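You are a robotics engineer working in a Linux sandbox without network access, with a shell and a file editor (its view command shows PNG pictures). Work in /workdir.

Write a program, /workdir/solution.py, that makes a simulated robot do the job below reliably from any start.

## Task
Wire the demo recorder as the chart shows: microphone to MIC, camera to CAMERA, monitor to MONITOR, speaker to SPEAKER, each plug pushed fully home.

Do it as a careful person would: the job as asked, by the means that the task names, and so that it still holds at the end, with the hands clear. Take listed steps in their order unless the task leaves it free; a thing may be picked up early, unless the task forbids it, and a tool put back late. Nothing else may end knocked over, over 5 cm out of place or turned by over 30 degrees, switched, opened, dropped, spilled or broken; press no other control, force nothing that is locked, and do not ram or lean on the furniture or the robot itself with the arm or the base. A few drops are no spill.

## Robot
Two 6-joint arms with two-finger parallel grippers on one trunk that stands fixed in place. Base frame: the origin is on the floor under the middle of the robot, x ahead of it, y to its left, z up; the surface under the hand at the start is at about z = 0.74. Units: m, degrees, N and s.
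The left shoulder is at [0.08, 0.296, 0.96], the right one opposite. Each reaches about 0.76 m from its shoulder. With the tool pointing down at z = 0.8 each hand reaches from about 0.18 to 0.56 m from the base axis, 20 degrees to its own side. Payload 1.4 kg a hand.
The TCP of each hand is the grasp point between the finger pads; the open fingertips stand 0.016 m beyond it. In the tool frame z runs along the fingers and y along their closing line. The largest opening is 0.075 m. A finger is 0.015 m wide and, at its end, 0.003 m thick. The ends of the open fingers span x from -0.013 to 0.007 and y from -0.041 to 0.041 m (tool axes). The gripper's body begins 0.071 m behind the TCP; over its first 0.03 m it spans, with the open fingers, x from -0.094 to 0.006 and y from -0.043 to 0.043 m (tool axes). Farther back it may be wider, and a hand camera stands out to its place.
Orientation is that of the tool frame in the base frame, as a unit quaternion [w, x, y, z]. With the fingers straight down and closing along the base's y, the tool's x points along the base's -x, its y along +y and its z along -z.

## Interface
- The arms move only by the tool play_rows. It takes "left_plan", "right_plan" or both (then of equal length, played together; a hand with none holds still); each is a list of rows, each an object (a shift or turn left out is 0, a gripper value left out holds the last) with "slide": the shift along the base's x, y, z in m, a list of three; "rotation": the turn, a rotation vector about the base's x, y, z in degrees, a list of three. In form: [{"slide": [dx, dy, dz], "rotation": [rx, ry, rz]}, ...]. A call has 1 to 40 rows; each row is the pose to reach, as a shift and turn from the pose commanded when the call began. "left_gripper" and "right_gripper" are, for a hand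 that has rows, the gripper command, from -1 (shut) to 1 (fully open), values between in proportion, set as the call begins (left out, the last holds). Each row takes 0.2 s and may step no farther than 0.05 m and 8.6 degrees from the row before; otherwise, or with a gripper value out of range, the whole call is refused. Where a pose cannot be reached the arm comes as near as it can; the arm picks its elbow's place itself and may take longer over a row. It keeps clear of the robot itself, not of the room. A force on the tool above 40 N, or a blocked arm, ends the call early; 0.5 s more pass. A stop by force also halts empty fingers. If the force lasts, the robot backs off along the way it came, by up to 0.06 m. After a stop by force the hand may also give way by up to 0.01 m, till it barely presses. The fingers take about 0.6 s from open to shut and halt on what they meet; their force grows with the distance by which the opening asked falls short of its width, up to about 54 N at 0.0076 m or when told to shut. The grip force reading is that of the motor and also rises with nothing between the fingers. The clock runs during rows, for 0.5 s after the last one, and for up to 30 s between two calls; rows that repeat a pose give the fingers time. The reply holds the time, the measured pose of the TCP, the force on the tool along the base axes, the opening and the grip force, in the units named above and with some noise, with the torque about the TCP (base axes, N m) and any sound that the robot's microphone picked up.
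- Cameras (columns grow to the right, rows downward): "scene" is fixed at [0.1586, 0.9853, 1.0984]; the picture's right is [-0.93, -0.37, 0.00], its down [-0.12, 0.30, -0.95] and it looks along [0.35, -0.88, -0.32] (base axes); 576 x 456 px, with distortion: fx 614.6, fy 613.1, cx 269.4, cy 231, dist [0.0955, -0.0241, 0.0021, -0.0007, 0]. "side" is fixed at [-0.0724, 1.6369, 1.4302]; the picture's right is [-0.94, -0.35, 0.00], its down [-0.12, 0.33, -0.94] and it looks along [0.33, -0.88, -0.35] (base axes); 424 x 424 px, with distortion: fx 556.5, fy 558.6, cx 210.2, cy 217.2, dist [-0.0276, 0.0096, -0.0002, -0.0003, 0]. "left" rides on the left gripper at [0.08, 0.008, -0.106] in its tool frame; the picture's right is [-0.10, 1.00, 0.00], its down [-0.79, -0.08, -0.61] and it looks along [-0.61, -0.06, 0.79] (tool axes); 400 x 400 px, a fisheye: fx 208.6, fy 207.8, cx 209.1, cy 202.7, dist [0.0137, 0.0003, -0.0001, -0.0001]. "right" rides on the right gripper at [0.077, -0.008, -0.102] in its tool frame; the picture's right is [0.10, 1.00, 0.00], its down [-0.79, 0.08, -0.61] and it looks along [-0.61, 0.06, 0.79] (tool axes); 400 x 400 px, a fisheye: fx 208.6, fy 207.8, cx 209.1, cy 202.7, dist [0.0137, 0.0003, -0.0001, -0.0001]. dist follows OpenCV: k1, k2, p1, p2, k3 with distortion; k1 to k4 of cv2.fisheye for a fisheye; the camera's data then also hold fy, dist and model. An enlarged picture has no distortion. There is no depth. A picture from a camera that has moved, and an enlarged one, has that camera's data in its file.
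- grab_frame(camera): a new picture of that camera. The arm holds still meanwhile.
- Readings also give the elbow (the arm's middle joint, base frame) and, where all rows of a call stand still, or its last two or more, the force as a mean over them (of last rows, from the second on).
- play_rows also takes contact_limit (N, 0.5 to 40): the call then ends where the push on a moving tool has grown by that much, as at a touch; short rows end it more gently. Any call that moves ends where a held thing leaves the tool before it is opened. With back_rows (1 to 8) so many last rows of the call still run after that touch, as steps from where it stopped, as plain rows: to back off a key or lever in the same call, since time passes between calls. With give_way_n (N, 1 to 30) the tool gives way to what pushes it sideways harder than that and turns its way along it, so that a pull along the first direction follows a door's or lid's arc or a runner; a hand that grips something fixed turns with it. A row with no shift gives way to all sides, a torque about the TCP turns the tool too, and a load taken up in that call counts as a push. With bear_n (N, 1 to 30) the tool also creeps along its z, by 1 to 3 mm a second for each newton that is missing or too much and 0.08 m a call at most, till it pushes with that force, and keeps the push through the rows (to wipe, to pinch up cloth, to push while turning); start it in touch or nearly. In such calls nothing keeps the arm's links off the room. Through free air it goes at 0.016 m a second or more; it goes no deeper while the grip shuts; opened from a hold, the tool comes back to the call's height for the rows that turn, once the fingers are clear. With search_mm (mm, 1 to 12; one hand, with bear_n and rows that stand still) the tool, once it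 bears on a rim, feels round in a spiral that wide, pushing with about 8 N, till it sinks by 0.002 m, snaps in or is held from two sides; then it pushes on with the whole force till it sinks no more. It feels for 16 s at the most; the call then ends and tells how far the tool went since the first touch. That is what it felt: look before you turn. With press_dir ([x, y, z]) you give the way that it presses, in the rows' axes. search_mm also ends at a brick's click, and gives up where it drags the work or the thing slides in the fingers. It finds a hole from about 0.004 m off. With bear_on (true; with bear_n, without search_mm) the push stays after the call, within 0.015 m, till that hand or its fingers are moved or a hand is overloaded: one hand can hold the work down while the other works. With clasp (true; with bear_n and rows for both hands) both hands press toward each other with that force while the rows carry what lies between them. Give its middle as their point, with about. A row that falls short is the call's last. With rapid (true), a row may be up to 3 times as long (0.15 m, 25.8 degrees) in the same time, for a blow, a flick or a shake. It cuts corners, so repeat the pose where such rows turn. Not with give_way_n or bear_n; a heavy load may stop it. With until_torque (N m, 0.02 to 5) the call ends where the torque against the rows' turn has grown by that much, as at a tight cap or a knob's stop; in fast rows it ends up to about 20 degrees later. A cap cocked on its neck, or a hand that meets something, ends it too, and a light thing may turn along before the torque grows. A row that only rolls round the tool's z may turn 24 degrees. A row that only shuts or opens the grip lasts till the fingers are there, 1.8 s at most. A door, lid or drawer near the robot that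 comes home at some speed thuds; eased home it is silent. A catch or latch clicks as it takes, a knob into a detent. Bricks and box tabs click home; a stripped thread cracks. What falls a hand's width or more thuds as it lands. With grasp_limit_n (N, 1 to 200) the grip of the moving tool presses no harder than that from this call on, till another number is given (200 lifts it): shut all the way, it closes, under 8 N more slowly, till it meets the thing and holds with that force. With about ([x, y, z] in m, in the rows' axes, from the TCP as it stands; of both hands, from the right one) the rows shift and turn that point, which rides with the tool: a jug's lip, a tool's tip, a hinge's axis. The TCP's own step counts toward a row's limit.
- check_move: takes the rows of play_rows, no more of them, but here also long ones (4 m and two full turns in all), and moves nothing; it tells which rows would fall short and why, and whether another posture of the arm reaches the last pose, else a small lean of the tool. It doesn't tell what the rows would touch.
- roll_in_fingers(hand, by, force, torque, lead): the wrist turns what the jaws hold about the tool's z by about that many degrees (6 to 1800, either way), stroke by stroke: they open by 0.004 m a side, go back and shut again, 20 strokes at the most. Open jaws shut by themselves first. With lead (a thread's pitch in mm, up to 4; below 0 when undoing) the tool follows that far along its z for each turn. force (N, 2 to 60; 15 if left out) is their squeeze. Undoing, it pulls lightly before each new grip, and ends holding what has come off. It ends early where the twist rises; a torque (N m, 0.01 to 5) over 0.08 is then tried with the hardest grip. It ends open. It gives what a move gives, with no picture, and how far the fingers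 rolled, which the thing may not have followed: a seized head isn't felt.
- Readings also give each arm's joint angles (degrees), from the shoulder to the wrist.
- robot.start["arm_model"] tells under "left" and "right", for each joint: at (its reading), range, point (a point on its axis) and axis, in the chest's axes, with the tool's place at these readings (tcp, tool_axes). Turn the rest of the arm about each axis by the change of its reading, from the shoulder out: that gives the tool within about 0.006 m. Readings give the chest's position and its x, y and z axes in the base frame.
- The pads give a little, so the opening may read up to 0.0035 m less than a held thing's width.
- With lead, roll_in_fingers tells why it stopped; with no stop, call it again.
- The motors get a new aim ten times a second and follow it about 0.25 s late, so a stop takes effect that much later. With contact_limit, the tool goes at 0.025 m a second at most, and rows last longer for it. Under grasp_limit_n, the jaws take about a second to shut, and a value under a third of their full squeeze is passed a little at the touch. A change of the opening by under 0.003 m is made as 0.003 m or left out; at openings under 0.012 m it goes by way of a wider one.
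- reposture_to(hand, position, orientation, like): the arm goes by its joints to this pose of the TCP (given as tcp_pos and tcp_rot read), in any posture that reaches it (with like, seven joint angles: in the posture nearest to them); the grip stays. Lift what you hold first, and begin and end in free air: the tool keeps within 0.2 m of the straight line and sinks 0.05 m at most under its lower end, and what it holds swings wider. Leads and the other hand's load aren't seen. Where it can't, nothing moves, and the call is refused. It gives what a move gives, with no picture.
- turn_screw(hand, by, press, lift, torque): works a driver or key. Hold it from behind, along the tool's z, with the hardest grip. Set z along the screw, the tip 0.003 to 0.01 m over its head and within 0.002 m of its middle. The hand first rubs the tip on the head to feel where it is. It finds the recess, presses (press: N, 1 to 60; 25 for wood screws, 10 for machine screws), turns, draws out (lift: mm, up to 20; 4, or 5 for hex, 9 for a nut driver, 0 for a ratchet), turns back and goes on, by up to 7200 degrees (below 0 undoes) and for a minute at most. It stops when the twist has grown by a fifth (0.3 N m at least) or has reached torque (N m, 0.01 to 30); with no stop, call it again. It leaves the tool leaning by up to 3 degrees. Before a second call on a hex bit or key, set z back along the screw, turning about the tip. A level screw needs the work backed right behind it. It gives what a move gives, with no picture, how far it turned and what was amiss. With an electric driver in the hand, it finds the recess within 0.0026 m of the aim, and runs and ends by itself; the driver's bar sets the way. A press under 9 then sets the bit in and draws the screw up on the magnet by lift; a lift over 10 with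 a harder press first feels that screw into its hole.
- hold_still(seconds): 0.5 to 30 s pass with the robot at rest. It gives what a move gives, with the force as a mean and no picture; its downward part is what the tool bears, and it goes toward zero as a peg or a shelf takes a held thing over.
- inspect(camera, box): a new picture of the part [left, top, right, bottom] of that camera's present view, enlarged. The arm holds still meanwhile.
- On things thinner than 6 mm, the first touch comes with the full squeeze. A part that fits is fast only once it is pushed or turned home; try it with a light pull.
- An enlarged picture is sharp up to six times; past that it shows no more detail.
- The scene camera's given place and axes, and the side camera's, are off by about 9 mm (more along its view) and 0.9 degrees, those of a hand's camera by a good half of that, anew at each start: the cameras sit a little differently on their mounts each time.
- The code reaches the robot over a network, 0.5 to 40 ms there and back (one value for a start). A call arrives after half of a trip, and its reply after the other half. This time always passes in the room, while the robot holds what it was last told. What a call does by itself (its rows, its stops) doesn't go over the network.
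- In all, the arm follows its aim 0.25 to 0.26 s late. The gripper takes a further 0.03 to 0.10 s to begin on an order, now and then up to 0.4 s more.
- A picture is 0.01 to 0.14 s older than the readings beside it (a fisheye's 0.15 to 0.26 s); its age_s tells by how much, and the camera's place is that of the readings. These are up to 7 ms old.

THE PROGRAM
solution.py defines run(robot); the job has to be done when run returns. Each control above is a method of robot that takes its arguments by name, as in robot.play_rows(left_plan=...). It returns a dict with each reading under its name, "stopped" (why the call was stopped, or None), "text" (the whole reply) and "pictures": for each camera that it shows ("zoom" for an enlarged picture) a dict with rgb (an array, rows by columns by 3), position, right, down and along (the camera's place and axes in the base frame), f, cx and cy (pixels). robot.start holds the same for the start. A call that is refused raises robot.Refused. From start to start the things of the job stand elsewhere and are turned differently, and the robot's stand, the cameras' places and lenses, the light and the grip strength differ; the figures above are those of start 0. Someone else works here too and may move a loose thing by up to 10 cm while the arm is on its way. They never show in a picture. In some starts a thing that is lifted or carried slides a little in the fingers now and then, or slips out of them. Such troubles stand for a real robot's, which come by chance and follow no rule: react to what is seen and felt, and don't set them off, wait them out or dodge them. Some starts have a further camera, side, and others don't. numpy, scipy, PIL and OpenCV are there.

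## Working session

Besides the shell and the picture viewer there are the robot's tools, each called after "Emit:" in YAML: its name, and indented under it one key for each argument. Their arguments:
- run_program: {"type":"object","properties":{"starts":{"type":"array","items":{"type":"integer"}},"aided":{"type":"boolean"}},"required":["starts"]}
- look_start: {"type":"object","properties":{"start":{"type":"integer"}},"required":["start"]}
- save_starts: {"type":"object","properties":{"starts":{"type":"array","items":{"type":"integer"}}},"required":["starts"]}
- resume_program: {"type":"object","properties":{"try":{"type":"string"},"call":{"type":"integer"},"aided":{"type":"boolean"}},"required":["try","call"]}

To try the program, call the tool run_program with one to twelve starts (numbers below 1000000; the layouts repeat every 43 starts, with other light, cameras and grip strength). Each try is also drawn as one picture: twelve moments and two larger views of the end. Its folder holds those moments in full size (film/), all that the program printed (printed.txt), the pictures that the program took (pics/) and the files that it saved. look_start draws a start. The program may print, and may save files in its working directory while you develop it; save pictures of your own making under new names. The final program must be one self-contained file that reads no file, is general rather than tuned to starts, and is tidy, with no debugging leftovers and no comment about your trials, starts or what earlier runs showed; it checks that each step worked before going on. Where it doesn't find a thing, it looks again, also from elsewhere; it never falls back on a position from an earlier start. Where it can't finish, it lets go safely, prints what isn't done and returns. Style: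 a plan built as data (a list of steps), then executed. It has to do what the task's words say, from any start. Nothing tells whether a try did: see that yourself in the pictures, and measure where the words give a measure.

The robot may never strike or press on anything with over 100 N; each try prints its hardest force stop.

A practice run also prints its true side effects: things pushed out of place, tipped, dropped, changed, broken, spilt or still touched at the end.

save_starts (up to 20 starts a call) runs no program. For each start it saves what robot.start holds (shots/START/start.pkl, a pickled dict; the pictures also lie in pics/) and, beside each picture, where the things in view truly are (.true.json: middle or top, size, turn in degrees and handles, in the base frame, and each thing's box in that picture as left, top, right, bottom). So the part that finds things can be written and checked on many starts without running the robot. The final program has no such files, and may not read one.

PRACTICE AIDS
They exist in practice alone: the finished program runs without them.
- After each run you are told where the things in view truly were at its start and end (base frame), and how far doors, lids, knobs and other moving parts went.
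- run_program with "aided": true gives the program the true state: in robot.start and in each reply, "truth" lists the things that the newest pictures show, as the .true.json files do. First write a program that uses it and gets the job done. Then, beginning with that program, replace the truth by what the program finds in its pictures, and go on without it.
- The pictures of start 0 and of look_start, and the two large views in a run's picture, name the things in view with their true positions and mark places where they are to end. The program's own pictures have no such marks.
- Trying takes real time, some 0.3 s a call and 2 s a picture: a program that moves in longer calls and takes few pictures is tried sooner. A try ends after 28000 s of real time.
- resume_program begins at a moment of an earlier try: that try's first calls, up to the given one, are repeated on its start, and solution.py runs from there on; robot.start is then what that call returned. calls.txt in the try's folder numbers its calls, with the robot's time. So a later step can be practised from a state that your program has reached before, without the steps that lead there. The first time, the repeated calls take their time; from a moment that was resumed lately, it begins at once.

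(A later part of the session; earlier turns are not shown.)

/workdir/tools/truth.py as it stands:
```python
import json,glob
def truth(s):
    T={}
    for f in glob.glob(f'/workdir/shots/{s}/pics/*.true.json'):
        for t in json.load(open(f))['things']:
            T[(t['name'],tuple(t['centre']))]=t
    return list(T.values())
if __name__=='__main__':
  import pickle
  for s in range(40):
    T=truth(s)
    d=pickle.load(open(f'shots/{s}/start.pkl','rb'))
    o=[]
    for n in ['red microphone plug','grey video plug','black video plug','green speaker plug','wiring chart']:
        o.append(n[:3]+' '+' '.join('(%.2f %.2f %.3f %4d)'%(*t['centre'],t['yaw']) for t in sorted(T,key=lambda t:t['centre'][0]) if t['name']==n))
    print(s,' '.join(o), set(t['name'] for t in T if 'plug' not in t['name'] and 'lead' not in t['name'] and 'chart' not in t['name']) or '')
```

```bash
cd /workdir && sed -n 1,330p src/e_job.py
```

```text
# ---------------------------------------------------------------- the job

# One plug to put in: the hand, the lead and the socket. A plug that can't be taken from behind as it lies is first
# laid down at `stage` (x, y, heading). The first plug of a lead draws that along the line `track` (x), so that the
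# second plug comes to lie there. A `neighbour` is a lead that still lies loose beside it, and may be in the way.
Step = namedtuple("Step", "hand lead socket stage track neighbour", defaults=(None, None))
PLAN = [Step("left", RED, "MIC", (-0.135, 0.22, -50), -0.12, GREY),
        Step("left", RED, "microphone", (-0.11, 0.24, 30)),
        Step("left", GREY, "CAMERA", (-0.135, 0.32, -50), -0.14),
        Step("left", GREY, "camera", (-0.14, 0.2, 20)),
        Step("right", BLACK, "MONITOR", (-0.135, -0.2, 50), -0.12, GREEN),
        Step("right", BLACK, "monitor", (-0.11, -0.21, -30)),
        Step("right", GREEN, "SPEAKER", (-0.135, -0.26, 50), -0.12),
        Step("right", GREEN, "speaker", (-0.115, -0.25, -30))]

# How far a plug may be from where it is thought to be: along, across and up; roll, pitch and heading.
ON_BENCH = np.array((0.005, 0.005, 0.0005, DEG, DEG, 10 * DEG))
IN_FINGERS = (0.002, 0.0003, 0.0012, DEG, 4 * DEG, 0.7 * DEG)
IN_SOCKET = (0.004, 0.0005, 0.0005, DEG, DEG, DEG)
PINCH = 0.007
DROOP = np.array([0, 0, 0.0007])
AHEAD, ACROSS = np.array([1.0, 0, 0]), np.array([0, 1.0, 1])
FORCES = (4, 7, 11, 15, 18, 20, 25, 29, 31, 31, 31)
STEADY_FORCE = 20
BENDING = np.array([0.00029, 0, 0.00019])
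ROCKING = np.array([(0, 0, 0), (0, 0, -3), (0, 0, -4), (0, 0, 0), (0, 0, 3), (0, 0, 0), (0, 2, -1), (0, 2.5, 0),
                    (0, 0, 0), (0, -2, -1), (0, -2.5, 0), (0, 0, 0)])
FINGER_ENDS = apply(TOOL_IN_GRIP, corners((-0.0055, 0.0065), (-0.008, 0.008), (0.0155,)))


def socket_pose(name):
    return level(0, SOCKETS[name][0] / 1000, SOCKET_HEIGHT, 0)


def tip_of(lead):
    return pose((BODY_END + lead.pin_length, 0, 0))


def raised(grip, height):
    return pose((0, 0, height)) @ grip


def on_bench(grip):
    """The same pose at the height where the fingertips touch the bench."""
    return raised(grip, -apply(grip, FINGER_ENDS)[:, 2].min())


class Wiring:
    """The state of the job, and the skills that its steps are made of."""

    def __init__(self, robot):
        self.readings, self.obstacles = dict(robot.start), list(FIXTURES)
        self.arms = {name: Arm(robot, self.readings, name, self.obstacles) for name in ("left", "right")}
        self.robot, self.row, self.ready, self.tipping = robot, None, set(), 1
        self.last_seen, self.done, self.lodged, self.lifts, self.cramped = {}, [], set(), Counter(), False

    # -- getting the bearings

    def find_devices(self, arm):
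        """Looks at the panels from a safe distance until their lettering is recognised."""
        views = [View(picture) for name, picture in self.readings["pictures"].items() if name != "side"]
        for attempt in range(9):
            rows = [self.row] if self.row is not None and attempt < 3 else guess_rows(views)
            if not rows:
                x, y = ((0.3, 0.27), (0.34, 0.15), (0.24, 0.42))[attempt % 3]
                with suppress(Trouble):
                    arm.go(raised(arm.grip, 1.05 - arm.tool_read[2, 3]),
                           inverse(arm.row) @ grip_pose(x, arm.side * y, 1.05, 0, -20))
                views = [View(self.robot.grab_frame(camera=name)["pictures"][name]) for name in ("scene", *self.arms)]
                continue
            row = rows[attempt // 3 % len(rows)]
            for each in self.arms.values():
                if each.name not in self.ready:
                    each.row = row
                if each is not arm:
                    self.park(each)
            with suppress(Trouble):
                arm.travel(grip_pose(-0.13, arm.side * (0.13, 0.03, 0.22)[attempt % 3], 0.17, 0, 4))
            view = arm.look()
            for turn in (0, 6, -6, 12, -12):
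                arm.row = row @ level(0, 0, 0, turn)
                if arm.register([view], 0.08, 8):
                    self.row = arm.tool_read @ GRIP_IN_TOOL @ inverse(arm.grip)
                    return
            view.frame = view.read
            views.append(view)
        raise Trouble("the devices were not found")

    def calibrate(self, arm):
        """Teaches the arm where its camera and its fingertips truly are."""
        self.find_devices(arm)
        side, tips, sights = arm.side, False, 0
        for x, y, z, heading, pitch in ((-0.1, 0.05, 0.12, 0, 0), (-0.11, 0.2, 0.08, 0, -32), (-0.1, 0.26, 0.12, 0, 0),
                                        (-0.12, 0.3, 0.08, -40, 0), (-0.12, 0.1, 0.08, 45, 0),
                                        (-0.09, 0.1, 0.07, 0, -32), (-0.09, 0.17, 0.05, 0, 0)):
            try:
                arm.travel(grip_pose(x, side * y, z, side * heading, pitch))
            except Trouble:
                continue
            sights += arm.register([arm.look()], 0.03)
            tips = tips or pitch < 0 and arm.calibrate_fingertips()
        if sights < 3 or not tips:
            raise Trouble(f"the {arm.name} arm could not get its bearings")
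        self.ready.add(arm.name)

    # -- finding a plug

    def masked(self, arm, view, margin=0.002):
        """Mask of what the hand, the devices and the seated plugs cover in a picture."""
        boxes = [np.array(box) + (-0.003, 0.003) for box in self.obstacles]
        parts = [corners(xs, ys, zs) for xs, span, zs in boxes
                 for cuts in [np.linspace(*span, 1 + int(np.ptp(span) / 0.08 + 1))] for ys in zip(cuts, cuts[1:])]
        return arm.hidden(view, margin) | view.cover(parts)

    def look_down(self, arm, x, y, height):
        """Brings the camera over a place on the bench, as nearly as the arm can."""
        for back, heading, pitch in [(back, heading, pitch) for back in (-0.02, 0.03, -0.07, 0.08, 0.13)
                                     for heading in (0, 35 * arm.side) for pitch in (-32, -17)]:
            grip = level(x, y, height, heading) @ grip_pose(-back, 0, 0, 0, pitch)
            if arm.reach(grip, spare=0.005) is not None and arm.clearance(grip, FULL_OPENING) > 0.025:
                return arm.travel(grip, opening=FULL_OPENING)
        raise Trouble("no view of that place")

    def survey(self, arm, lead, place, height):
        """Looks down on a place: likely poses of this lead's plugs round it."""
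        try:
            self.look_down(arm, *place, height)
        except Trouble:
            return []
        view = arm.look()
        arm.register([view])
        return [guess for _, guess in spot_plugs(view, lead, self.masked(arm, view))]

    def identify(self, arm, lead, guess):
        """The exact pose of a plug that lies about there, or None if there is none."""
        view = arm.zoom(guess[:3, 3], 0.05)
        hidden, fits = self.masked(arm, view), []
        for flip in (0, 180):
            plug, agreed = fit_lying(view, lead, guess @ level(0, 0, 0, flip), ON_BENCH, hidden)
            behind = level(*plug[:2, 3], plug[2, 3] - 0.002, heading_of(plug))
            cable = plastic_on(view, lead, hidden, behind, (-0.043, -0.031), (-0.007, 0.008))
            fits.append((agreed + 0.4 * cable.max(1).mean(), agreed, plug))
        _, agreed, plug = max(fits, key=lambda one: one[0])
        return plug if agreed > 0.6 else None

    def find_plug(self, arm, lead, first, usual):
        """A loose plug of the lead: the one that was last seen or, of an untouched lead, the one toward the robot."""
        side, spare = arm.side, None
        expected = self.last_seen.get(lead, np.array((-0.25, usual[1]) if first else usual))
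        for count, place in enumerate([self.last_seen.get(lead, usual), usual, (-0.1, 0.27 * side), (-0.08, 0.47 * side),
                                       (-0.1, 0.1 * side), (0.08, 0.42 * side), (-0.1, -0.05 * side)]):
            guesses = self.survey(arm, lead, place, 0.1 if count < 2 else 0.14)
            for guess in sorted(guesses, key=lambda one: np.linalg.norm(one[:2, 3] - expected)):
                if np.linalg.norm(guess[:2, 3] - place) > 0.07:
                    place = guess[:2, 3]
                    guess = min(self.survey(arm, lead, place, 0.1), default=guess,
                                key=lambda one: np.linalg.norm(one[:2, 3] - place))
                plug = self.identify(arm, lead, guess)
                if plug is not None and (not first or plug[0, 3] < 0.03 or abs(heading_of(plug)) > 90):
                    self.last_seen[lead] = plug[:2, 3]
                    return plug
                spare = spare if plug is None else plug
        if spare is None:
            raise Trouble(f"no loose {lead.colour} plug was found")
        return spare

    def in_the_way(self, arm, step, plug):
        """Whether the neighbouring lead lies where the fingers will close on this plug, or where it is to be laid."""
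        view = arm.look()
        hidden, half = self.masked(arm, view), step.lead.body[0] / 2 + 0.011
        near = [plastic_on(view, step.neighbour, hidden, level(*plug[:3, 3], heading_of(plug)), xs, (-width, width))
                for xs, width in (((-0.02, BODY_END - 0.002), half), ((-0.055, -0.02), 0.01))]
        return (sum((patch > 0.6).sum() for patch in near) > 25
                or any(score > 0.6 and abs(other[1, 3]) < abs(step.stage[1]) + 0.06
                       for score, other in spot_plugs(view, step.neighbour, hidden)))

    def crossed(self, arm, step):
        """Whether the two leads touch, while the neighbour's near plug is free to be lifted."""
        self.look_down(arm, 0.055, 0.41 * arm.side, 0.22)
        arm.register([arm.look()])
        patch = level(0, 0.42 * arm.side, 0.003, 0), (-0.16, 0.3), (-0.16, 0.16)
        views = [arm.zoom((x, 0.42 * arm.side, 0), 0.14) for x in (-0.03, 0.19)]
        own, other = (np.max([plastic_on(view, lead, self.masked(arm, view), *patch) for view in views], axis=0) > 0.6
                      for lead in (step.lead, step.neighbour))
        other = streaks(other)
        apart = cv2.distanceTransform(np.uint8(~other), cv2.DIST_L2, 3)
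        contacts = np.argwhere(streaks(own & (apart > 2.5)) & (apart < 8))
        return len(contacts) > 20 and np.linalg.norm(contacts - np.argwhere(other)[0], axis=1).min() > 50

    # -- taking and laying down

    def choose_grasp(self, arm, lead, plug, flips, pitches, rolls, skews):
        """The least awkward free and reachable pose of the grip on a lying plug, or None."""
        options, stubborn = itertools.product(flips, pitches, rolls, skews), 14 if lead.body[0] > 0.02 else 45
        for flip, pitch, roll, skew in sorted(options, key=lambda one: 2.5 * abs(one[2]) + abs(one[3])
                                              + 2.5 * max(0, abs(one[3]) - stubborn)):
            x, y, _ = apply(plug, (0 if flip else 0.001 - PINCH, 0, 0))
            grip = on_bench(grip_pose(x, y, 0, heading_of(plug) + flip + skew, pitch, roll))
            if (all(arm.clearance(raised(grip, height), self.span(lead)) > 0.004 for height in (0, 0.04, 0.07))
                    and all(arm.reach(raised(grip, height), spare=0.006) is not None for height in (0, 0.07))):
                return grip
        return None

    def any_grasp(self, arm, lead, plug):
        """A pose of the grip in which a plug can at least be moved, from its front if that can be done."""
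        grip = self.choose_grasp(arm, lead, plug, (180, 0), (-24, -32, -12, 0, 10, -45), (0, 12, -12, 24, -24),
                                 (0, 7, -7, 14, -14, 21, -21, 32, -32, 45, -45))
        if grip is None:
            raise Trouble(f"the {lead.colour} plug is out of reach")
        return raised(grip, 0.0065 * self.cramped)

    @staticmethod
    def span(lead):
        return lead.body[0] + 0.016

    @staticmethod
    def holds(arm, lead):
        return abs(arm.opening + 0.0014 - lead.body[0]) < 0.0016

    def take(self, arm, lead, plug, grip):
        """Picks a plug up from the bench; its pose in the grip, if it was taken from behind."""
        held = inverse(grip) @ level(*grip[:2, 3], lead.body[1] / 2, heading_of(grip)) @ pose((PINCH, 0, 0))
        skew, self.cramped = abs(plug[:2, 0] @ grip[:2, 1]), False
        arm.travel(raised(grip, 0.03), opening=self.span(lead) + 0.03 * max(0, skew - 0.36))
        arm.register([arm.look()])
        view = arm.zoom(plug[:3, 3], 0.04)
        seen, agreed = fit_lying(view, lead, plug, 0.4 * ON_BENCH, arm.hidden(view, 0.001), (12, 24))
        if agreed < 0.35:
            raise Trouble("the plug is no longer there")
        if agreed > 0.6:
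            pitch, heading = np.arcsin(seen[2, 0]) / DEG, heading_of(plug)
            grip = (resting(lead, *seen[:2, 3], heading, pitch * (pitch < -5))
                    @ inverse(resting(lead, *plug[:2, 3], heading)) @ grip)
        arm.go(raised(grip, 0.012), raised(grip, -0.002), stride=0.01, touching=True)
        if gap(arm.grip, grip)[2] > 0.003:
            raise Cramped("something lies under the fingers")
        arm.set_opening(0)
        if arm.opening > lead.body[0] + 0.0015 + 0.03 * skew * (skew > 0.4):
            raise Cramped("the fingers closed on more than the plug")
        arm.go(raised(grip, 0.035))
        if arm.opening < lead.body[1] - 0.003:
            raise Trouble("the fingers did not get the plug")
        return held

    def tip_over(self, arm, lead, grip):
        """Rolls a flat plug that stands between the open fingers onto a broad face, each time to the other side."""
        self.tipping, touch = -self.tipping, (arm.opening - lead.body[1]) / 2
        arc = ((0, 0.013), (touch, 0.014), (touch + 0.011, 0.018), (touch + 0.024, 0.019))
        for way in (self.tipping, -self.tipping):
            path = arm.route([pose(way * aside * grip[:3, 1]) @ raised(grip, up) for aside, up in arc], 0.004, 0.003)
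            if path is not None:
                return arm.drive(path)

    def lay_down(self, arm, lead):
        """Lowers the hand to the bench where it is, lets go, sees that the plug lies flat, and rises."""
        grip, upright = on_bench(arm.grip), 0.009 < arm.opening < lead.body[0] - 0.006
        arm.go(raised(grip, 0.012), raised(grip, 0.001), stride=0.015, touching=True)
        arm.set_opening(self.span(lead) + 0.008)
        self.last_seen[lead] = grip[:2, 3]
        if upright:
            self.tip_over(arm, lead, grip)
        arm.go(raised(arm.grip, 0.06))

    def turn_round(self, arm, step, plug):
        """Lays a plug where and so that it can be taken from behind."""
        grip = self.any_grasp(arm, step.lead, plug)
        flip = 180 * (plug[:2, 0] @ grip[:2, 0] < 0)
        pitch, roll = arm.numbers(grip)[4:]
        side, (*stop, wanted) = arm.side, step.stage
        via = stop if step.track is None else (-0.14, side * max(side * plug[1, 3], side * stop[1] + 0.1))
        ahead = arm.azimuth(stop)
        turn = wrap(wanted + flip - ahead)
        for share in np.arange(1, 0, -0.04):
            goal = raised(on_bench(grip_pose(*stop, 0, ahead + share * turn, pitch, roll)), 0.03)
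            if arm.reach(goal, spare=0.008) is not None and arm.clearance(goal, 0.04) > 0.01:
                break
        self.take(arm, step.lead, plug, grip)
        halfway = (arm.numbers(goal)[3] + arm.numbers(grip)[3]) / 2
        arm.go(grip_pose(*via, 0.05, halfway, min(pitch, -20)), goal)
        self.lay_down(arm, step.lead)

    def lay_aside(self, arm, lead, clear_of):
        """Lifts a whole lead off the bench by its near plug, and lays it out straight, away from a place."""
        self.lifts[lead] += 1
        plug = self.find_plug(arm, lead, True, (-0.06, clear_of[1]))
        grip = self.any_grasp(arm, lead, plug)
        lane = arm.side * (0.5 if abs(clear_of[1]) < 0.44 else 0.36)
        x, y = plug[:2, 3]
        rise = arm.side * max(arm.side * y, 0.35)
        way = []
        for place in ((x + 0.05, (y + rise) / 2, 0.15), (0.06, rise, 0.31), (0.15, lane, 0.3), (0.08, lane, 0.21),
                      (0, lane, 0.11), (-0.1, lane, 0.04)):
            poses = (level(*place, share * arm.azimuth(place)) @ grip_pose(-0.04, 0, 0, 0, pitch)
                     for pitch in (-24, -12, 0, 12, 24, 36) for share in (0, 0.5, 1))
            way += itertools.islice((one for one in poses if arm.reach(one, spare=0.004) is not None), 1)
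        self.take(arm, lead, plug, grip)
        arm.go(*way, stride=0.016)
        self.lay_down(arm, lead)

    # -- putting a plug in

    def carry(self, arm, step):
        """Brings the held plug before its socket; a first plug draws the lead after it, along the bench."""
        start, end, side = arm.grip[1, 3], socket_pose(step.socket)[1, 3], arm.side
        front = grip_pose(-0.1, end + 0.025 * side, 0.06, 0, -30)
        if step.track is not None and side * (start - end) > 0.08:
            heading = side * max(-95, side * arm.azimuth((step.track, start)) - 100)
            arm.go(grip_pose(step.track, start - 0.03 * side, 0.15, heading, -10),
                   grip_pose(step.track, end, 0.15, -95 * side, -10), grip_pose(-0.085, end, 0.1, -30 * side, -15), front)
        else:
            arm.travel(front)

    def see_hold(self, arm, lead, held, view, grip, spread):
        """The plug's pose in the grip, from a picture of it in the fingers."""
        hidden, best = arm.hidden(view, 0.0005), (held, 0)
        for pitch in (0, 10, -10, 20, -20):
            plug, agreed = fit_plug(view, lead, grip @ pose(turn=(0, pitch * DEG, 0)) @ held, spread, hidden,
                                    (0.003, 0.002, 0.001, 0.001))
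            if agreed > best[1] + 0.05:
                best = inverse(grip) @ plug, agreed
            if best[1] > 0.85:
                break
        held, agreed = best
        if agreed < 0.5 or np.linalg.norm(gap(held, np.eye(4))[3:]) > 9 * DEG or abs(held[2, 3]) > 0.004:
            raise Trouble("the plug has slid in the fingers")
        return held

    def feel(self, arm, tip):
```

```bash
cd /workdir && sed -n 330,545p src/e_job.py; cat dev/trace.py
```

```text
    def feel(self, arm, tip):
        """The true pose of the plug's tip while the arm bends under its push."""
        for search in (0.015, 0.03, 0.009):
            grip = arm.grip_under_load(search)
            if grip is not None:
                return grip @ tip
        raise Trouble("the panel is out of sight")

    def push(self, arm, tip, seen, places, forces):
        """Leads the plug's tip, level, from where it was seen through these places, pushing with these forces."""
        bend, path = arm.grip @ tip @ inverse(seen), [arm.joints]
        strains = [arm.strain((arm.grip @ tip)[:3, 3], force) for force in forces]
        for place in places:
            path.append(arm.joints_for(bend @ pose(place) @ inverse(tip), path[-1])[0])
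        arm.follow(np.add(arm.led(path[1:]), strains))

    def touch(self, arm, lead, tip, place):
        """Brings the plug's tip straight up to a place on the panel and sets it on lightly; its pose there."""
        for distance in (0.026, 0.016, 0.006):
            arm.go(pose(place - distance * AHEAD) @ inverse(tip), stride=0.008)
            if distance < 0.02:
                arm.register([arm.look()], 0.007)
        if not self.holds(arm, lead):
            raise Trouble("the plug has slipped out")
        self.push(arm, tip, arm.grip @ tip, place + np.outer(np.arange(-3, 4) * 0.001, AHEAD),
                  np.outer((0, 0, 0, 0, 1, 2.5, FORCES[0]), AHEAD))
        return self.feel(arm, tip)

    def measure_hold(self, arm, step, held):
        """Where the plug truly sits in the grip: seen against the bench, and its tip touched on the panel."""
        lead, above = step.lead, socket_pose(step.socket)[:3, 3] + (0, 0, 0.01)
        if not self.holds(arm, lead):
            raise Trouble("the plug has slipped out")
        view, grip = arm.zoom(apply(arm.grip @ held, (0.004, 0, 0)), 0.032), arm.grip
        held = self.see_hold(arm, lead, held, view, grip, IN_FINGERS)
        for _ in range(3):
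            seen = self.touch(arm, lead, held @ tip_of(lead), above)[:3, 3]
            arm.relax()
            clear = 0.005 < seen[2] - SOCKET_HEIGHT < 0.02
            if clear:
                held = self.see_hold(arm, lead, held @ pose(-seen[0] * AHEAD), view, grip, (0.0003, *IN_FINGERS[1:]))
            if clear and seen[0] < 0.0045:
                return held
            above = above + (0, 0, 0.8 * (SOCKET_HEIGHT + 0.01 - seen[2]))
        raise Missed("the plug's tip did not meet the panel")

    def enter(self, arm, lead, tip, centre):
        """Feels for the socket with the plug's tip until that sinks in; its pose then."""
        share, aim = np.linspace(0, 1, 36), centre
        spiral = np.sin(np.pi * share)[:, None] * np.c_[0 * share, np.cos(24 * share), np.sin(24 * share)]
        for radius in (0.0025, 0.003, 0.004, 0.004, 0.006, 0.009):
            seen = self.touch(arm, lead, tip, aim)
            miss = (seen[:3, 3] - centre) * ACROSS
            if seen[0, 3] < lead.entry and np.linalg.norm(miss) < radius:
                self.push(arm, tip, seen, centre + radius * spiral, np.outer([2.5] * 35 + [FORCES[0]], AHEAD))
                seen = self.feel(arm, tip)
            if seen[0, 3] > lead.entry and np.linalg.norm((seen[:3, 3] - centre) * ACROSS) < 0.006:
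                return seen
            aim = aim - 0.7 * miss
            arm.relax()
        raise Missed("the plug did not find the socket")

    def press_home(self, arm, step, tip, seen):
        """Feeds the plug in with no more force than it takes, rocking it where it sticks, till it snaps home."""
        centre = socket_pose(step.socket)[:3, 3] + DROOP
        level_now, held_force, stride = 0, FORCES[0], 0.003
        for _ in range(40):
            force, depth = FORCES[level_now], seen[0, 3]
            if force > STEADY_FORCE:
                aside = (0, 0, 2 * (level_now % 3 - 1) * (force == FORCES[-1]))
                forces = np.outer((18, force, force, force, 16), AHEAD) + aside
            else:
                forces = force * AHEAD + (ROCKING if force > 12 else ROCKING[:1])
            places = centre + (depth + stride) * AHEAD + np.outer(forces[:, 0] - held_force, BENDING)
            held_force = 0
            with suppress(Trouble):
                self.push(arm, tip, seen, places, forces)
                held_force = forces[-1, 0]
            seen = self.feel(arm, tip)
            stride = np.clip(1.3 * (seen[0, 3] - depth), 0.002, 0.006)
            level_now += seen[0, 3] - depth < 0.0012
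            if seen[0, 3] > 0.003:
                self.lodged.add(step)
            elif force > 12 and step not in self.lodged:
                arm.relax()
                raise Missed("the plug stood on the socket's rim")
            if arm.heard_snap or level_now == len(FORCES) or seen[0, 3] > step.lead.pin_length + 0.005:
                break
        arm.relax()

    def insert(self, arm, step, held):
        """Carries the held plug to its socket, finds that with its tip, pushes the plug home and lets go."""
        centre, arm.heard_snap = socket_pose(step.socket)[:3, 3] + DROOP, False
        for tries_left in (2, 1, 0):
            self.carry(arm, step)
            try:
                held = self.measure_hold(arm, step, held)
                tip = held @ tip_of(step.lead)
                self.press_home(arm, step, tip, self.enter(arm, step.lead, tip, centre))
                return self.let_go(arm, step)
            except Missed:
                if not tries_left:
                    raise
                arm.go(pose(-0.025 * AHEAD) @ arm.grip)

    def let_go(self, arm, step):
        """Leaves the plug in its socket; it is home if it snapped and stayed, or if its body is flush with the panel."""
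        y = socket_pose(step.socket)[1, 3]
        arm.set_opening(self.span(step.lead))
        arm.go(pose((-0.02, 0, 0.05)) @ arm.grip)
        plug = self.seen_in_socket(arm, step)
        if plug is None or -plug[0, 3] - BODY_END > (0.005 if arm.heard_snap else 0.0005):
            raise Trouble("the plug is not home")
        self.obstacles.append(((-0.05, 0), (y - 0.011, y + 0.011), (0.03, 0.048)))
        self.last_seen.pop(step.lead, None)

    def seen_in_socket(self, arm, step):
        """The pose of the plug that sticks in the step's socket, or None."""
        lead, home, fits = step.lead, socket_pose(step.socket) @ pose((-BODY_END, 0, 0)), [(None, 0)]
        for x, aside, z, pitch in ((-0.075, 0, 0.095, -18), (-0.06, -0.015, 0.11, -28), (-0.04, 0.015, 0.12, -32)):
            try:
                arm.travel(grip_pose(x, home[1, 3] + aside, z, 0, pitch), opening=FULL_OPENING)
            except Trouble:
                continue
            arm.register([arm.look()], 0.007)
            view = arm.zoom(apply(home, (-0.01, 0, 0)), 0.045)
            for out in np.arange(0, lead.pin_length, 0.006):
                fits.append(fit_plug(view, lead, home @ pose(-out * AHEAD), IN_SOCKET, arm.hidden(view, 0.001)))
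            if max(agreed for _, agreed in fits) > 0.8:
                break
        plug, agreed = max(fits, key=lambda result: result[1])
        return plug if agreed > 0.55 else None

    def push_again(self, arm, step, plug):
        """Takes a plug that sticks in its socket and pushes it home."""
        held = pose((PINCH, 0, 0))
        grip, tip = pose(plug[:3, 3]) @ inverse(held), held @ tip_of(step.lead)
        arm.go(raised(grip, 0.03), opening=self.span(step.lead))
        for height in (0.008, 0):
            arm.register([arm.look()])
            arm.go(raised(grip, height), stride=0.008)
        arm.set_opening(0)
        if not self.holds(arm, step.lead):
            raise Trouble("the fingers did not get the plug")
        arm.heard_snap = False
        self.press_home(arm, step, tip, self.feel(arm, tip))
        self.let_go(arm, step)

    # -- the steps of the plan

    def recover(self, arm, step):
        """After a mishap: lays down what the hand holds, or leaves it in its socket, and lifts the hand."""
        arm.relax()
        holding = arm.opening > 0.003 and arm.reading("finger_force") > 20
        if holding and step not in self.lodged and not self.cramped:
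            with suppress(Trouble):
                x, y = arm.grip[:2, 3]
                if x > -0.12 and abs(y) < 0.32:
                    arm.go(pose((-0.125 - x, 0, 0)) @ arm.grip)
                self.lay_down(arm, step.lead)
        arm.set_opening(max(arm.opening, self.span(step.lead)))
        with suppress(Trouble):
            arm.go(raised(arm.grip, max(0.005, 0.07 - arm.grip[2, 3])))

    def attempt(self, arm, step):
        """One try at a step; False if it only got the plug ready."""
        plug = self.seen_in_socket(arm, step) if step in self.lodged else None
        if plug is not None:
            self.push_again(arm, step, plug)
            return True
        self.lodged.discard(step)
        first = step.track is not None
        usual = (-0.06, 0.39 * arm.side) if first else (-0.13, 0.22 * arm.side)
        plug = self.find_plug(arm, step.lead, first, usual)
        if step.neighbour and self.lifts[step.neighbour] < 3:
            if self.in_the_way(arm, step, plug) or self.crossed(arm, step):
                self.lay_aside(arm, step.neighbour, plug[:2, 3])
                return False
            self.lifts[step.neighbour] = 3
        grip = self.choose_grasp(arm, step.lead, plug, (0,), (0, 5, -3), (0,), (0, 7, -7, 14, -14, 21, -21))
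        if grip is None or plug[2, 2] < 0.5 or self.cramped or first and abs(heading_of(plug)) > 145:
            self.turn_round(arm, step, plug)
            return False
        self.insert(arm, step, self.take(arm, step.lead, plug, grip))
        return True

    def connect(self, step):
        """Carries out one step of the plan, beginning it anew after a mishap."""
        arm, trouble = self.arms[step.hand], Trouble("the plug could not be turned round")
        if step.track is None and not any(earlier.lead is step.lead for earlier in self.done):
            raise Trouble("the lead's other plug is not in")
        if arm.name not in self.ready:
            self.calibrate(arm)
        self.cramped = False
        for _ in range(9):
            try:
                if self.attempt(arm, step):
                    return self.done.append(step)
            except Trouble as mishap:
                trouble, self.cramped = mishap, isinstance(mishap, Cramped)
                with suppress(Trouble):
                    self.recover(arm, step)
        raise trouble

    def park(self, arm):
        """Swings an arm to its side, high over the bench and clear of the devices."""
        to_row = inverse(arm.row)
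        if arm.side * arm.tool_read[1, 3] > 0.38 and arm.tool_read[2, 3] > BENCH_HEIGHT + 0.17:
            return
        for x, y, z in ((0.28, 0.45, 0.95), (0.2, 0.42, 1.05), (0.26, 0.3, 1.05)):
            with suppress(Trouble):
                return arm.travel(to_row @ grip_pose(x, arm.side * y, z, 20 * arm.side, -32), opening=FULL_OPENING)


# ======================= development tracing (not part of the final program)
import pickle, time, os, traceback, functools as _ft
np.set_printoptions(suppress=True, linewidth=200, precision=1)
_LOG = open('trace.txt', 'w'); KEEP = []; _R = {}
def say(*a): print('%4d' % len(_R['r'].log), *a, file=_LOG, flush=True)
def show(T): return 'None' if T is None else '(%.1f %.1f %.1f | %.1f %.1f %.1f)' % (*T[:3, 3] * 1000, *Rotation.from_matrix(T[:3, :3]).as_euler('ZYX', degrees=True))
def g6(d): return d * [1e3, 1e3, 1e3, 57.3, 57.3, 57.3]
class Recorder:
    def __init__(self, robot, offset=0):
        self._r = robot; self.start = robot.start; self.Refused = robot.Refused; self.log = [None] * offset
    def __getattr__(self, name):
        f = getattr(self._r, name)
        def call(**k):
            r = f(**k); self.log.append((name, k, {a: b for a, b in r.items() if a != 'pictures'}))
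            odd = [l for l in r.get('text', '').split('\n') if l and not l.startswith(('clock', 'left_', 'right_', 'chest')) and 'joints allow' not in l and not l.startswith('stops so far')]
            if odd and name not in ('grab_frame', 'inspect', 'check_move'): say('   [%s]' % name, ' | '.join(odd))
            return r
        return call
def keep(tag, view, **k):
    d = dict(view.__dict__); d['rgb'] = cv2.imencode('.jpg', np.uint8(view.rgb), [cv2.IMWRITE_JPEG_QUALITY, 97, cv2.IMWRITE_JPEG_SAMPLING_FACTOR, cv2.IMWRITE_JPEG_SAMPLING_FACTOR_444])[1]
    if 'hidden' in k: k['hidden'] = np.packbits(k['hidden'])
    KEEP.append(dict(tag=tag, call=len(_R['r'].log), view=d, **k)); return len(KEEP) - 1
def wrap_(owner, name, after=None, before=None):
    f = owner[name] if isinstance(owner, dict) else getattr(owner, name)
    @_ft.wraps(f)
    def g(*a, **k):
        _R.setdefault('stack', []).append(name)
        try:
            c = before(*a, **k) if before else None
            r = f(*a, **k)
            if after: after(r, c, *a, **k)
            return r
        except Trouble as t:
            if not getattr(t, 'said', 0): say('!!', '/'.join(_R['stack']), t); t.said = 1
            raise
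        finally: _R['stack'].pop()
    if isinstance(owner, dict): owner[name] = g
    else: setattr(owner, name, g)
def caller(): return _R['stack'][-2] if len(_R['stack']) > 1 else ''
def _fit(r, c, view, lead, guess, spread, hidden, *a, **k):
    i = keep(caller(), view, P=r[0], guess=guess, lead=lead.colour, hidden=hidden, spread=spread)
    say('  fit#%d' % i, caller(), show(r[0]), 'q %.2f' % r[1], 'rel', show(inverse(guess) @ r[0]))
def _spot(r, c, view, lead, hidden):
    i = keep('spot', view, P=r[0][1] if r else None, lead=lead.colour, hidden=hidden); say('  spot#%d' % i, [('%.2f' % s, '%.0f %.0f %.0f' % (*P[:2, 3] * 1000, heading_of(P))) for s, P in r])
def _reg(r, c, arm, views, *a, **k):
    d = g6(gap(arm.grip, c))
    if not r or caller() in ('find_devices', 'calibrate'): say('  reg#%d' % keep('reg', views[0], hidden=arm.hidden(views[0], 0.0)), caller(), r, d)
def scene(tag='scene'):
    keep(tag, View(_R['r'].grab_frame(camera='scene')['pictures']['scene']))
def snap(job, name):
    d = dict(job.__dict__); d.pop('robot'); d['calls'] = len(_R['r'].log)
    d['arms'] = {n: {k: (dict(v.__dict__) if k == 'chain' else v) for k, v in a.__dict__.items() if k != 'robot'} for n, a in job.arms.items()}
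    d['done'] = [s.socket for s in job.done]; d['lodged'] = [s.socket for s in job.lodged]; d['lifts'] = {k.colour: v for k, v in job.lifts.items()}; d['last_seen'] = {k.colour: v for k, v in job.last_seen.items()}
    pickle.dump(d, open(f'snap_{name}.pkl', 'wb'))
def restore(job, path):
    d = pickle.load(open(path, 'rb')); _R['r'].log = [None] * d.pop('calls')
    for n, v in d['arms'].items():
        c = Chain.__new__(Chain); c.__dict__.update(v['chain']); v['chain'] = c
        a = Arm.__new__(Arm); a.__dict__.update(v); a.robot = _R['r']; d['arms'][n] = a
    d['done'] = [s for s in PLAN if s.socket in d['done']]; d['lodged'] = {s for s in PLAN if s.socket in d['lodged']}; d['last_seen'] = {s.lead: d['last_seen'][s.lead.colour] for s in PLAN if s.lead.colour in d['last_seen']}
    d['lifts'] = Counter({s.lead: d.get('lifts', {}).get(s.lead.colour, 0) for s in PLAN})
    d.setdefault('cramped', False); d.setdefault('tipping', globals().get('TIP', 1)); job.__dict__.update(d); job.robot = _R['r']
G = globals()
wrap_(G, 'fit_plug', _fit); wrap_(G, 'spot_plugs', _spot)
wrap_(G, 'guess_rows', lambda r, c, v: say('  rows', [show(x) for x in r]))
wrap_(Arm, 'register', _reg, lambda arm, *a, **k: arm.grip)
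wrap_(Arm, 'calibrate_fingertips', lambda r, c, arm: say('  tips', r, g6(arm.state[MOUNT])))
for n in ('go', 'travel', 'grip_under_load'): wrap_(Arm, n)
wrap_(Wiring, 'tip_over', lambda r, c, job, arm, *a: (say(' tipped', show(arm.grip)), keep('tipped', arm.look())))
for n in ('find_devices', 'identify', 'survey', 'look_down', 'insert', 'carry', 'lay_down', 'let_go', 'park', 'push_again', 'attempt'): wrap_(Wiring, n)
wrap_(Wiring, 'see_hold', lambda r, c, *a: say(' hold', show(r)))
wrap_(Wiring, 'measure_hold')
wrap_(Wiring, 'crossed', lambda r, c, *a: say(' crossed', r))
wrap_(Wiring, 'in_the_way', lambda r, c, *a: say(' in the way', r))
wrap_(Wiring, 'lay_aside', lambda r, c, job, arm, lead, p: (say(' laid aside', show(arm.grip)), job.survey(arm, lead, (-0.05, arm.side * 0.45), 0.17)))
wrap_(Wiring, 'seen_in_socket', lambda r, c, *a: say(' in socket', show(r)))
wrap_(Wiring, 'calibrate', lambda r, c, job, arm: (say('calibrated', arm.name, 'row', show(job.row)), snap(job, 'cal_' + arm.name)))
wrap_(Wiring, 'connect', lambda r, c, job, step: say('DONE', step.socket), lambda job, step: (say('== step', step.socket), snap(job, step.socket)))
wrap_(Wiring, 'find_plug', lambda r, c, *a: say(' plug', show(r)))
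wrap_(Wiring, 'take', lambda r, c, job, arm, lead, plug, grip: say(' took at', show(grip), 'w %.1f' % (arm.opening * 1000)))
wrap_(Wiring, 'turn_round', lambda r, c, job, arm, *a: say(' laid', show(arm.grip)))
wrap_(Wiring, 'recover', None, lambda job, arm, step: (say(' recover w %.1f' % (arm.opening * 1000)), keep('recover', arm.look())))
wrap_(Wiring, 'push', lambda r, c, job, arm, tip, seen, places, forces: _R.update(push='F %.0f f %s w %.1f' % (np.max(forces), arm.reading('force').round(), arm.opening * 1000) + (' from %s' % ((seen[:3, 3] - places[0]) * 1000) if caller() == 'touch' else '')))
wrap_(Wiring, 'feel', lambda r, c, *a: say('  ' + caller(), show(r), _R.pop('push', '')))
for n in ('enter', 'press_home', 'touch'): wrap_(Wiring, n)
RESUME = globals().get('RESUME')
if globals().get('ONLY'): PLAN[:] = [s for s in PLAN if s.hand == ONLY]
_init = Wiring.__init__
def _new(self, robot):
    if RESUME: restore(self, RESUME); PLAN[:] = [s for s in PLAN if s not in self.done]
    else: _init(self, robot)
    _R['job'] = self
Wiring.__init__ = _new
_run = run
def run(robot):
    _R['r'] = robot = Recorder(robot); t0 = time.time()
    try: _run(robot)
    except Exception: traceback.print_exc(file=_LOG); raise
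    finally:
        say('real %.0f s cpu %.0f s' % (time.time() - t0, time.process_time()))
        pickle.dump(KEEP, open('keep.pkl', 'wb')); pickle.dump(robot.log, open('log.pkl', 'wb'))
```

```bash
cd /workdir && cat dev/lay.py | head -60; cat tools/build.sh tools/ed.py tools/sum.sh tools/t.sh tools/resume.sh; ls runs/032_start68 | head -30; nproc
```

```text
import sys; sys.path[:0]=['/workdir/tools','/workdir/dev']
from truth import truth
import numpy as np, cv2, pickle
N=dict(red='red microphone',grey='grey video',black='black video',green='green speaker')
def leads(s):
    T=truth(s); out={}
    for c,n in N.items():
        P=sorted({tuple(t['centre']):t for t in T if t['name']==n+' plug'}.values(),key=lambda t:np.hypot(*t['centre'][:2]))
        L=[t for t in T if t['name']==n+' lead']
        if not L or not P: continue
        cs=np.array(L[0]['corners'])[[0,2],:2]; cs=cs[np.argsort(np.linalg.norm(cs,axis=1))]; m=np.array(L[0]['centre'])
        u=(cs[1]-cs[0])/np.linalg.norm(cs[1]-cs[0]); nrm=np.array([-u[1],u[0]]); A=1.75*(m[:2]-cs.mean(0))@nrm
        t=np.linspace(0,1,60)[:,None]
        cab=cs[0]+t*(cs[1]-cs[0])+A*np.sin(np.pi*t)**2*nrm
        out[c]=dict(cable=cab,near=cs[0]-u*np.linspace(0.008,0.042,8)[:,None],far=cs[1]+u*np.linspace(0.008,0.042,8)[:,None],z=m[2],u=u,top=L[0]['top_z'])
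    return out
def dist(a,b): return np.linalg.norm(a[:,None]-b[None],axis=2).min()
W=dict(red=7.4,grey=10.5,black=10.5,green=6)
if __name__=='__main__':
    col=dict(red=(0,0,255),grey=(150,150,150),black=(0,0,0),green=(0,160,0)); ims=[]
    for s in range(43):
        D=leads(s); line='%2d'%s; im=np.full((150,300,3),255,np.uint8)
        px=lambda p:np.int32(np.c_[150-p[:,1]*220,150-(p[:,0]-0.15)*220])
        for c,d in D.items():
            cv2.polylines(im,[px(d['cable'])],False,col[c],1,cv2.LINE_AA)
            for e in('near','far'): cv2.polylines(im,[px(d[e])],False,col[c],3,cv2.LINE_AA)
        cv2.putText(im,str(s),(140,20),0,0.6,(255,0,0),2); cv2.rectangle(im,(0,0),(299,149),(200,200,200)); ims.append(im)
        for a,b in(('red','grey'),('black','green')):
            if a not in D or b not in D: line+=' ?'; continue
            A,B=D[a],D[b]; allB=np.vstack([B['cable'],B['near'],B['far']]); allA=np.vstack([A['cable'],A['near'],A['far']])
            line+=' | %s gap %3.0f other %3.0f cross %d z %.3f %.3f'%(a[:3],dist(A['near'],allB)*1e3-W[a]-2,dist(B['near'],allA)*1e3-W[b]-2,dist(allA,allB)<0.004,A['z'],B['z'])
        if ' 1 z' in line or min(int(x.split()[0]) for x in line.split('gap')[1:])<20: print(line)
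    ims+=[ims[0]*0+255]*(45-len(ims))
    cv2.imwrite('/workdir/out/m1.png',np.vstack([np.hstack(ims[k:k+5]) for k in range(0,45,5)]))
#!/bin/bash
# build.sh [extra files]: concatenate src parts (+ extras) into solution.py and dev/lib.py
cd /workdir; cat src/[a-y]_*.py > dev/lib.py; cat dev/lib.py "$@" > solution.py; python3 -c "import ast;ast.parse(open('solution.py').read())"
A,B,C,D,J,Z=['/workdir/src/'+n for n in('a_geometry.py','b_panels.py','c_arm.py','d_plugs.py','e_job.py','z_run.py')]
T='/workdir/dev/trace.py'
def sub(path, old, new):
    s=open(path).read(); assert s.count(old)==1,(path,old,s.count(old)); open(path,'w').write(s.replace(old,new))
def method(path, name, new):
    """replace a whole method/function by new text"""
    import re
    s=open(path).read(); m=re.search(r'^( *)def %s\(.*?(?=^\1(?:def|@|# --|class)|^\S|\Z)'%name,s,re.S|re.M); assert m,name
    body=m.group(0); tail=body[len(body.rstrip('\n')):]
    open(path,'w').write(s[:m.start()]+(new.strip('\n')+tail if new.strip() else '')+s[m.end():])
#!/bin/bash
# sum.sh RUN: per start, troubles and notable events
for d in /workdir/runs/$1_start*; do s=${d##*start}; echo "== $s (L$((s%43))) $(grep -c DONE $d/trace.txt)/8 $(grep real $d/trace.txt | cut -c1-24) $(cat $d/printed.txt | cut -c1-90 | head -3 | tr '\n' ';')"
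awk '/== step/{st=$4} /!!/{m=$0; sub(/.*!! [^ ]* /,"",m); n=split($3,p,"/"); k=st":"p[n]":"substr(m,1,32); if(!(k in c))o[++i]=k; c[k]++} /laid aside/{k=st":ASIDE"; if(!(k in c))o[++i]=k; c[k]++} /tipped/{k=st":TIP"; if(!(k in c))o[++i]=k; c[k]++} /thud/{k=st":THUD"; if(!(k in c))o[++i]=k; c[k]++} / laid \(/{t[st]++; if(t[st]>1||st~/^[a-z]/){k=st":turn"; if(!(k in c))o[++i]=k; c[k]++}} /Traceback/{print "TRACEBACK"} END{for(j=1;j<=i;j++) if(o[j]!~/press_home|follow/) printf "%s%s; ", o[j], (c[o[j]]>1?" x"c[o[j]]:""); if(i)print ""}' $d/trace.txt; done
#!/bin/bash
# t.sh RUN [from-call] [to-call]: short trace
f=$(ls -d /workdir/runs/$1 /workdir/runs/$1* 2>/dev/null | sort | head -1)/trace.txt
awk -v a=${2:-0} -v b=${3:-99999} '$1+0>=a && $1+0<=b && $1 ~ /^[0-9]+$/' $f | grep -v "identify (" | grep -v " reg \[" | grep -v "calibrate True" | grep -v "take False\|survey False" | sed 's/ rows F/ F/; s/read \[[^]]*\]//; s/  */ /g; s/the commanded pose is now the measured one//; s/the left arm was stopped://; s/the right arm was stopped://' | cut -c1-${W:-150}
#!/bin/bash
# resume.sh RUN SNAP : build a dev solution that resumes from that snapshot; prints the call number
cd /workdir; d=$(ls -d runs/$1* | head -1); echo "RESUME='/workdir/$d/snap_$2.pkl'" > dev/_resume.py
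tools/build.sh src/z_run.py dev/_resume.py dev/trace.py
python3 -c "import pickle,sys;sys.path.insert(0,'dev');print('$d',pickle.load(open('$d/snap_$2.pkl','rb'))['calls'])"
calls.txt
film
film.png
keep.pkl
log.pkl
pics
printed.txt
snap_CAMERA.pkl
snap_MIC.pkl
snap_MONITOR.pkl
snap_SPEAKER.pkl
snap_cal_left.pkl
snap_cal_right.pkl
snap_camera.pkl
snap_microphone.pkl
snap_monitor.pkl
snap_speaker.pkl
solution.py
trace.txt
2
```

```bash
cd /workdir && cat src/b_panels.py | sed -n 1,160p
```

```text
# ---------------------------------------------------------------- the devices and their panels

# Letter metrics in thousandths of an em: advance, left and right edge of the ink.
GLYPHS = dict(A=(722, 25, 699), C=(722, 41, 692), D=(722, 67, 680), E=(667, 67, 628), H=(722, 67, 655),
              I=(278, 67, 211), K=(722, 67, 714), M=(833, 67, 766), N=(722, 67, 655), O=(778, 41, 736),
              P=(667, 67, 633), R=(722, 67, 703), S=(667, 29, 627), T=(611, 11, 599), U=(722, 60, 661))
# Lettering, in mm: text, y and z of its middle, em size.
UPPER, LOWER = 57.85, 13.65
WORDS = (("OUT", 255.3, UPPER, 11.8), ("MICROPHONE", 255.1, LOWER, 8.7), ("OUT", 166.3, UPPER, 11.8),
         ("CAMERA", 166.3, LOWER, 12.3), ("MIC", 84.3, UPPER, 11.7), ("CAMERA", 28.4, UPPER, 10.65),
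         ("MONITOR", -27.6, UPPER, 9.93), ("SPEAKER", -83.5, UPPER, 9.66), ("RECORDER", 0.45, LOWER, 10.48),
         ("IN", -165.4, UPPER, 12), ("MONITOR", -165.5, LOWER, 12.24), ("IN", -259.4, UPPER, 12),
         ("SPEAKER", -259.3, LOWER, 12.27))
# Sockets, in mm: y of the middle, width and height (equal for a round one).
SOCKETS = {"microphone": (255, 7.4, 7.4), "camera": (166, 15.2, 5.6), "MIC": (84, 7.4, 7.4),
           "CAMERA": (28, 15.2, 5.6), "MONITOR": (-28, 15.2, 5.6), "SPEAKER": (-84, 4.5, 4.5),
           "monitor": (-166, 15.2, 5.6), "speaker": (-260, 4.5, 4.5)}
INK_STEP, INK_LEFT, INK_TOP = 0.0002, 0.32, 0.07

Sighting = namedtuple("Sighting", "point ray spread")


def draw_panels():
    """The ink on the panels as one picture, and the landmarks in it (y, z, width, height)."""
    font, marks = ImageFont.load_default(200), []
    ink = np.zeros((700, 6400), np.float32)
    for text, y, z, em in WORDS:
        y = begin = y + sum(GLYPHS[letter][0] for letter in text) * em / 2000
        top, bottom = round(700 - 10 * z - 3.45 * em), round(700 - 10 * z + 3.45 * em)
        for letter in text:
            glyph = Image.new("L", (300, 300))
            ImageDraw.Draw(glyph).text((30, 10), letter, 255, font, stroke_width=6)
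            advance, first, last = np.array(GLYPHS[letter]) * em / 1000
            left, right = round(3200 - 10 * (y - first)), round(3200 - 10 * (y - last))
            ink[top:bottom, left:right] = cv2.resize(np.float32(glyph.crop(glyph.getbbox())) / 255,
                                                     (right - left, bottom - top), interpolation=cv2.INTER_AREA)
            y -= advance
        cuts = np.linspace(begin + 1.2, y - 1.2, max(1, round((begin - y) / 22)) + 1)
        marks += [((a + b) / 2, z, a - b, 0.69 * em + 3.4) for a, b in zip(cuts, cuts[1:])]
    up, across = np.ogrid[69.95:0:-0.1, 319.95:-320:-0.1]
    up = up - SOCKET_HEIGHT * 1000
    for y, width, height in SOCKETS.values():
        ink[np.hypot(across - y, up) < width / 2 if width == height
            else (abs(across - y) < width / 2) & (abs(up) < height / 2)] = 1
        marks.append((y, SOCKET_HEIGHT * 1000, width + 8, height + 8))
    return cv2.resize(ink, None, fx=0.5, fy=0.5, interpolation=cv2.INTER_AREA), np.array(marks) / 1000


INK, MARKS = draw_panels()


@functools.lru_cache(None)
def mark_picture(index, step, blur_y, blur_z):
    y, z, width, height = MARKS[index]
    column, row = (INK_LEFT - y) / INK_STEP - 0.5, (INK_TOP - z) / INK_STEP - 0.5
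    first = int(column) - 150
    soft = cv2.GaussianBlur(INK[:, first:first + 300], (0, 0), sigmaX=blur_y, sigmaY=blur_z)
    wide, high = int(width / 2 / step), int(height / 2 / step)
    rows, columns = np.mgrid[-high:high + 1, -wide:wide + 1] * step / INK_STEP
    return -cv2.remap(soft, np.float32(columns + column - first), np.float32(rows + row), cv2.INTER_LINEAR)


def match_marks(view, radius, hidden):
    """For each landmark in view: its place, the pixel's size there, and a map of how well it fits nearby."""
    grey = view.rgb.mean(2)
    for index, (y, z, _, _) in enumerate(MARKS):
        point = np.array([0, y, z])
        if view.frame[0, 3] > -0.02 or not view.sees(point, 6):
            continue
        pixels = view.project(point + [[0, 0, 0], [0, 0.001, 0], [0, 0, 0.001]])
        grain = 0.001 / np.linalg.norm(pixels[1:] - pixels[0], axis=1)
        if grain.max() > 0.0035 or hidden[int(pixels[0, 1]), int(pixels[0, 0])]:
            continue
        step = INK_STEP if grain.min() < 0.0004 and radius < 0.005 else 0.0005
        wanted = mark_picture(index, step, *np.maximum(1, np.round(0.8 * grain / INK_STEP)))
        high, wide = np.array(wanted.shape) // 2 + int(radius / step)
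        down, right = np.mgrid[-high:high + 1, -wide:wide + 1] * step
        seen = view.sample(point - np.dstack([0 * down, right, down]), grey)
        yield point, grain.min(), step, cv2.matchTemplate(seen, wanted, cv2.TM_CCOEFF_NORMED)


def best_shift(scores, step):
    """Height and place (as a shift on the panel) of a score map's peak; no height if it lies on the rim."""
    row, column = np.unravel_index(scores.argmax(), scores.shape)
    middle = len(scores) // 2
    if max(abs(row - middle), abs(column - middle)) == middle:
        return 0, np.zeros(3)
    fine = [(a - c) / (2 * (a - 2 * b + c) - 1e-9)
            for a, b, c in (scores[row, column - 1:column + 2], scores[row - 1:row + 2, column])]
    return scores[row, column], -step * np.array([0, column - middle + fine[0], row - middle + fine[1]])


def sight_marks(view, radius, hidden):
    found = []
    for point, grain, step, scores in match_marks(view, radius, hidden):
        score, shift = best_shift(scores, step)
        if score > 0.74:
            local = view.local(point + shift)
            found.append(Sighting(point, unit(local), np.hypot(0.00012, 0.17 * grain) / np.linalg.norm(local)))
    return found


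def common_shift(view, radius, hidden):
    """The shift on the panel that most landmarks agree on, with the strength of that agreement."""
    votes = np.zeros((2 * int(radius / 0.0005) + 1,) * 2, np.float32)
    for point, _, step, scores in match_marks(view, radius, hidden):
        aside = abs(point[1] - view.frame[1, 3])
        slack = 2 * int((0.001 + 0.05 * aside) / step) + 1
        votes += cv2.dilate(np.clip(scores - 0.45, 0, 1) ** 2, np.ones((slack, slack))) / (1 + (aside / 0.15) ** 2)
    return best_shift(cv2.GaussianBlur(votes, (0, 0), 1.5), 0.0005)


def sighting_errors(camera, sightings):
    points, rays, spreads = (np.array(part) for part in zip(*sightings))
    return (unit(apply(inverse(camera), points)) - rays) / spreads[:, None]


def guess_rows(views):
    """Likely poses of the row frame in the base frame, best first, from the recorder's blue top and red key."""
    step, half = 0.005, 36
    x, y = np.mgrid[-0.15:0.85:step, -0.8:0.8:step]
    plane = np.dstack([x, y, np.full_like(x, BENCH_HEIGHT + 0.069)])
    layers = []
    for view in views:
        red, green, blue = np.log(cv2.GaussianBlur(view.rgb, (0, 0), 0.8) + 12).transpose(2, 0, 1)
        shown = view.sees(plane)
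        layers.append([shown * view.sample(plane, np.float32(np.clip(tint, 0, 1)))
                       for tint in ((blue - red - 0.15) / 0.25, (red - np.maximum(green, blue) - 0.45) / 0.3)])
    offsets = np.dstack(np.mgrid[-half:half + 1, -half:half + 1] * step)
    guesses = []
    for heading in range(-75, 76, 3):
        ahead, aside = (offsets @ level(0, 0, 0, heading)[:2, :2] - (0.055, 0)).transpose(2, 0, 1)
        top = (abs(ahead) < 0.055) & (abs(aside) < 0.115)
        rim = (abs(ahead) < 0.085) & (abs(aside) < 0.15) & ~top
        key = np.uint8((abs(ahead) < 0.015) & (abs(aside + 0.06) < 0.015))
        shape = np.float32(top / top.sum() - rim / rim.sum())
        score = sum(cv2.dilate(np.float32(np.maximum(0, cv2.filter2D(np.float32(blue), -1, shape))
                                          * (1 + cv2.dilate(np.float32(red), key).clip(0))), np.ones((3, 3)))
                    for blue, red in layers)
        score = cv2.GaussianBlur(score, (0, 0), 1.5)
        facing = x * np.cos(heading * DEG) + y * np.sin(heading * DEG)
        score *= (facing > 0.3) & (np.hypot(x, y) < 0.62)
        best = np.unravel_index(score.argmax(), score.shape)
        guesses.append((score[best], x[best], y[best], heading))
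    rows = []
    for score, *place, heading in sorted(guesses, reverse=True):
        row = level(*place, BENCH_HEIGHT, heading)
        if score > 0.15 and all(np.linalg.norm(gap(row, other) * [1, 1, 1, 0, 0, 0.2]) > 0.04 for other in rows):
            rows.append(row)
    return rows[:4]
```

```bash
cd /workdir && python3 dev/lay.py >/dev/null; cat dev/t_turn.py | head -40
```

```text
from k import *
class R: pass
def job(s):
    r=R(); r.start=pickle.load(open(f'/workdir/shots/{s}/start.pkl','rb')); return Wiring(r)
if __name__=='__main__':
  for s in (10,15,39,53,58,82,96,101):
    j=job(s); views=[View(p) for n,p in j.readings['pictures'].items() if n!='side']
    print(s,s%43,[show(x) for x in guess_rows(views)[:2]])
```

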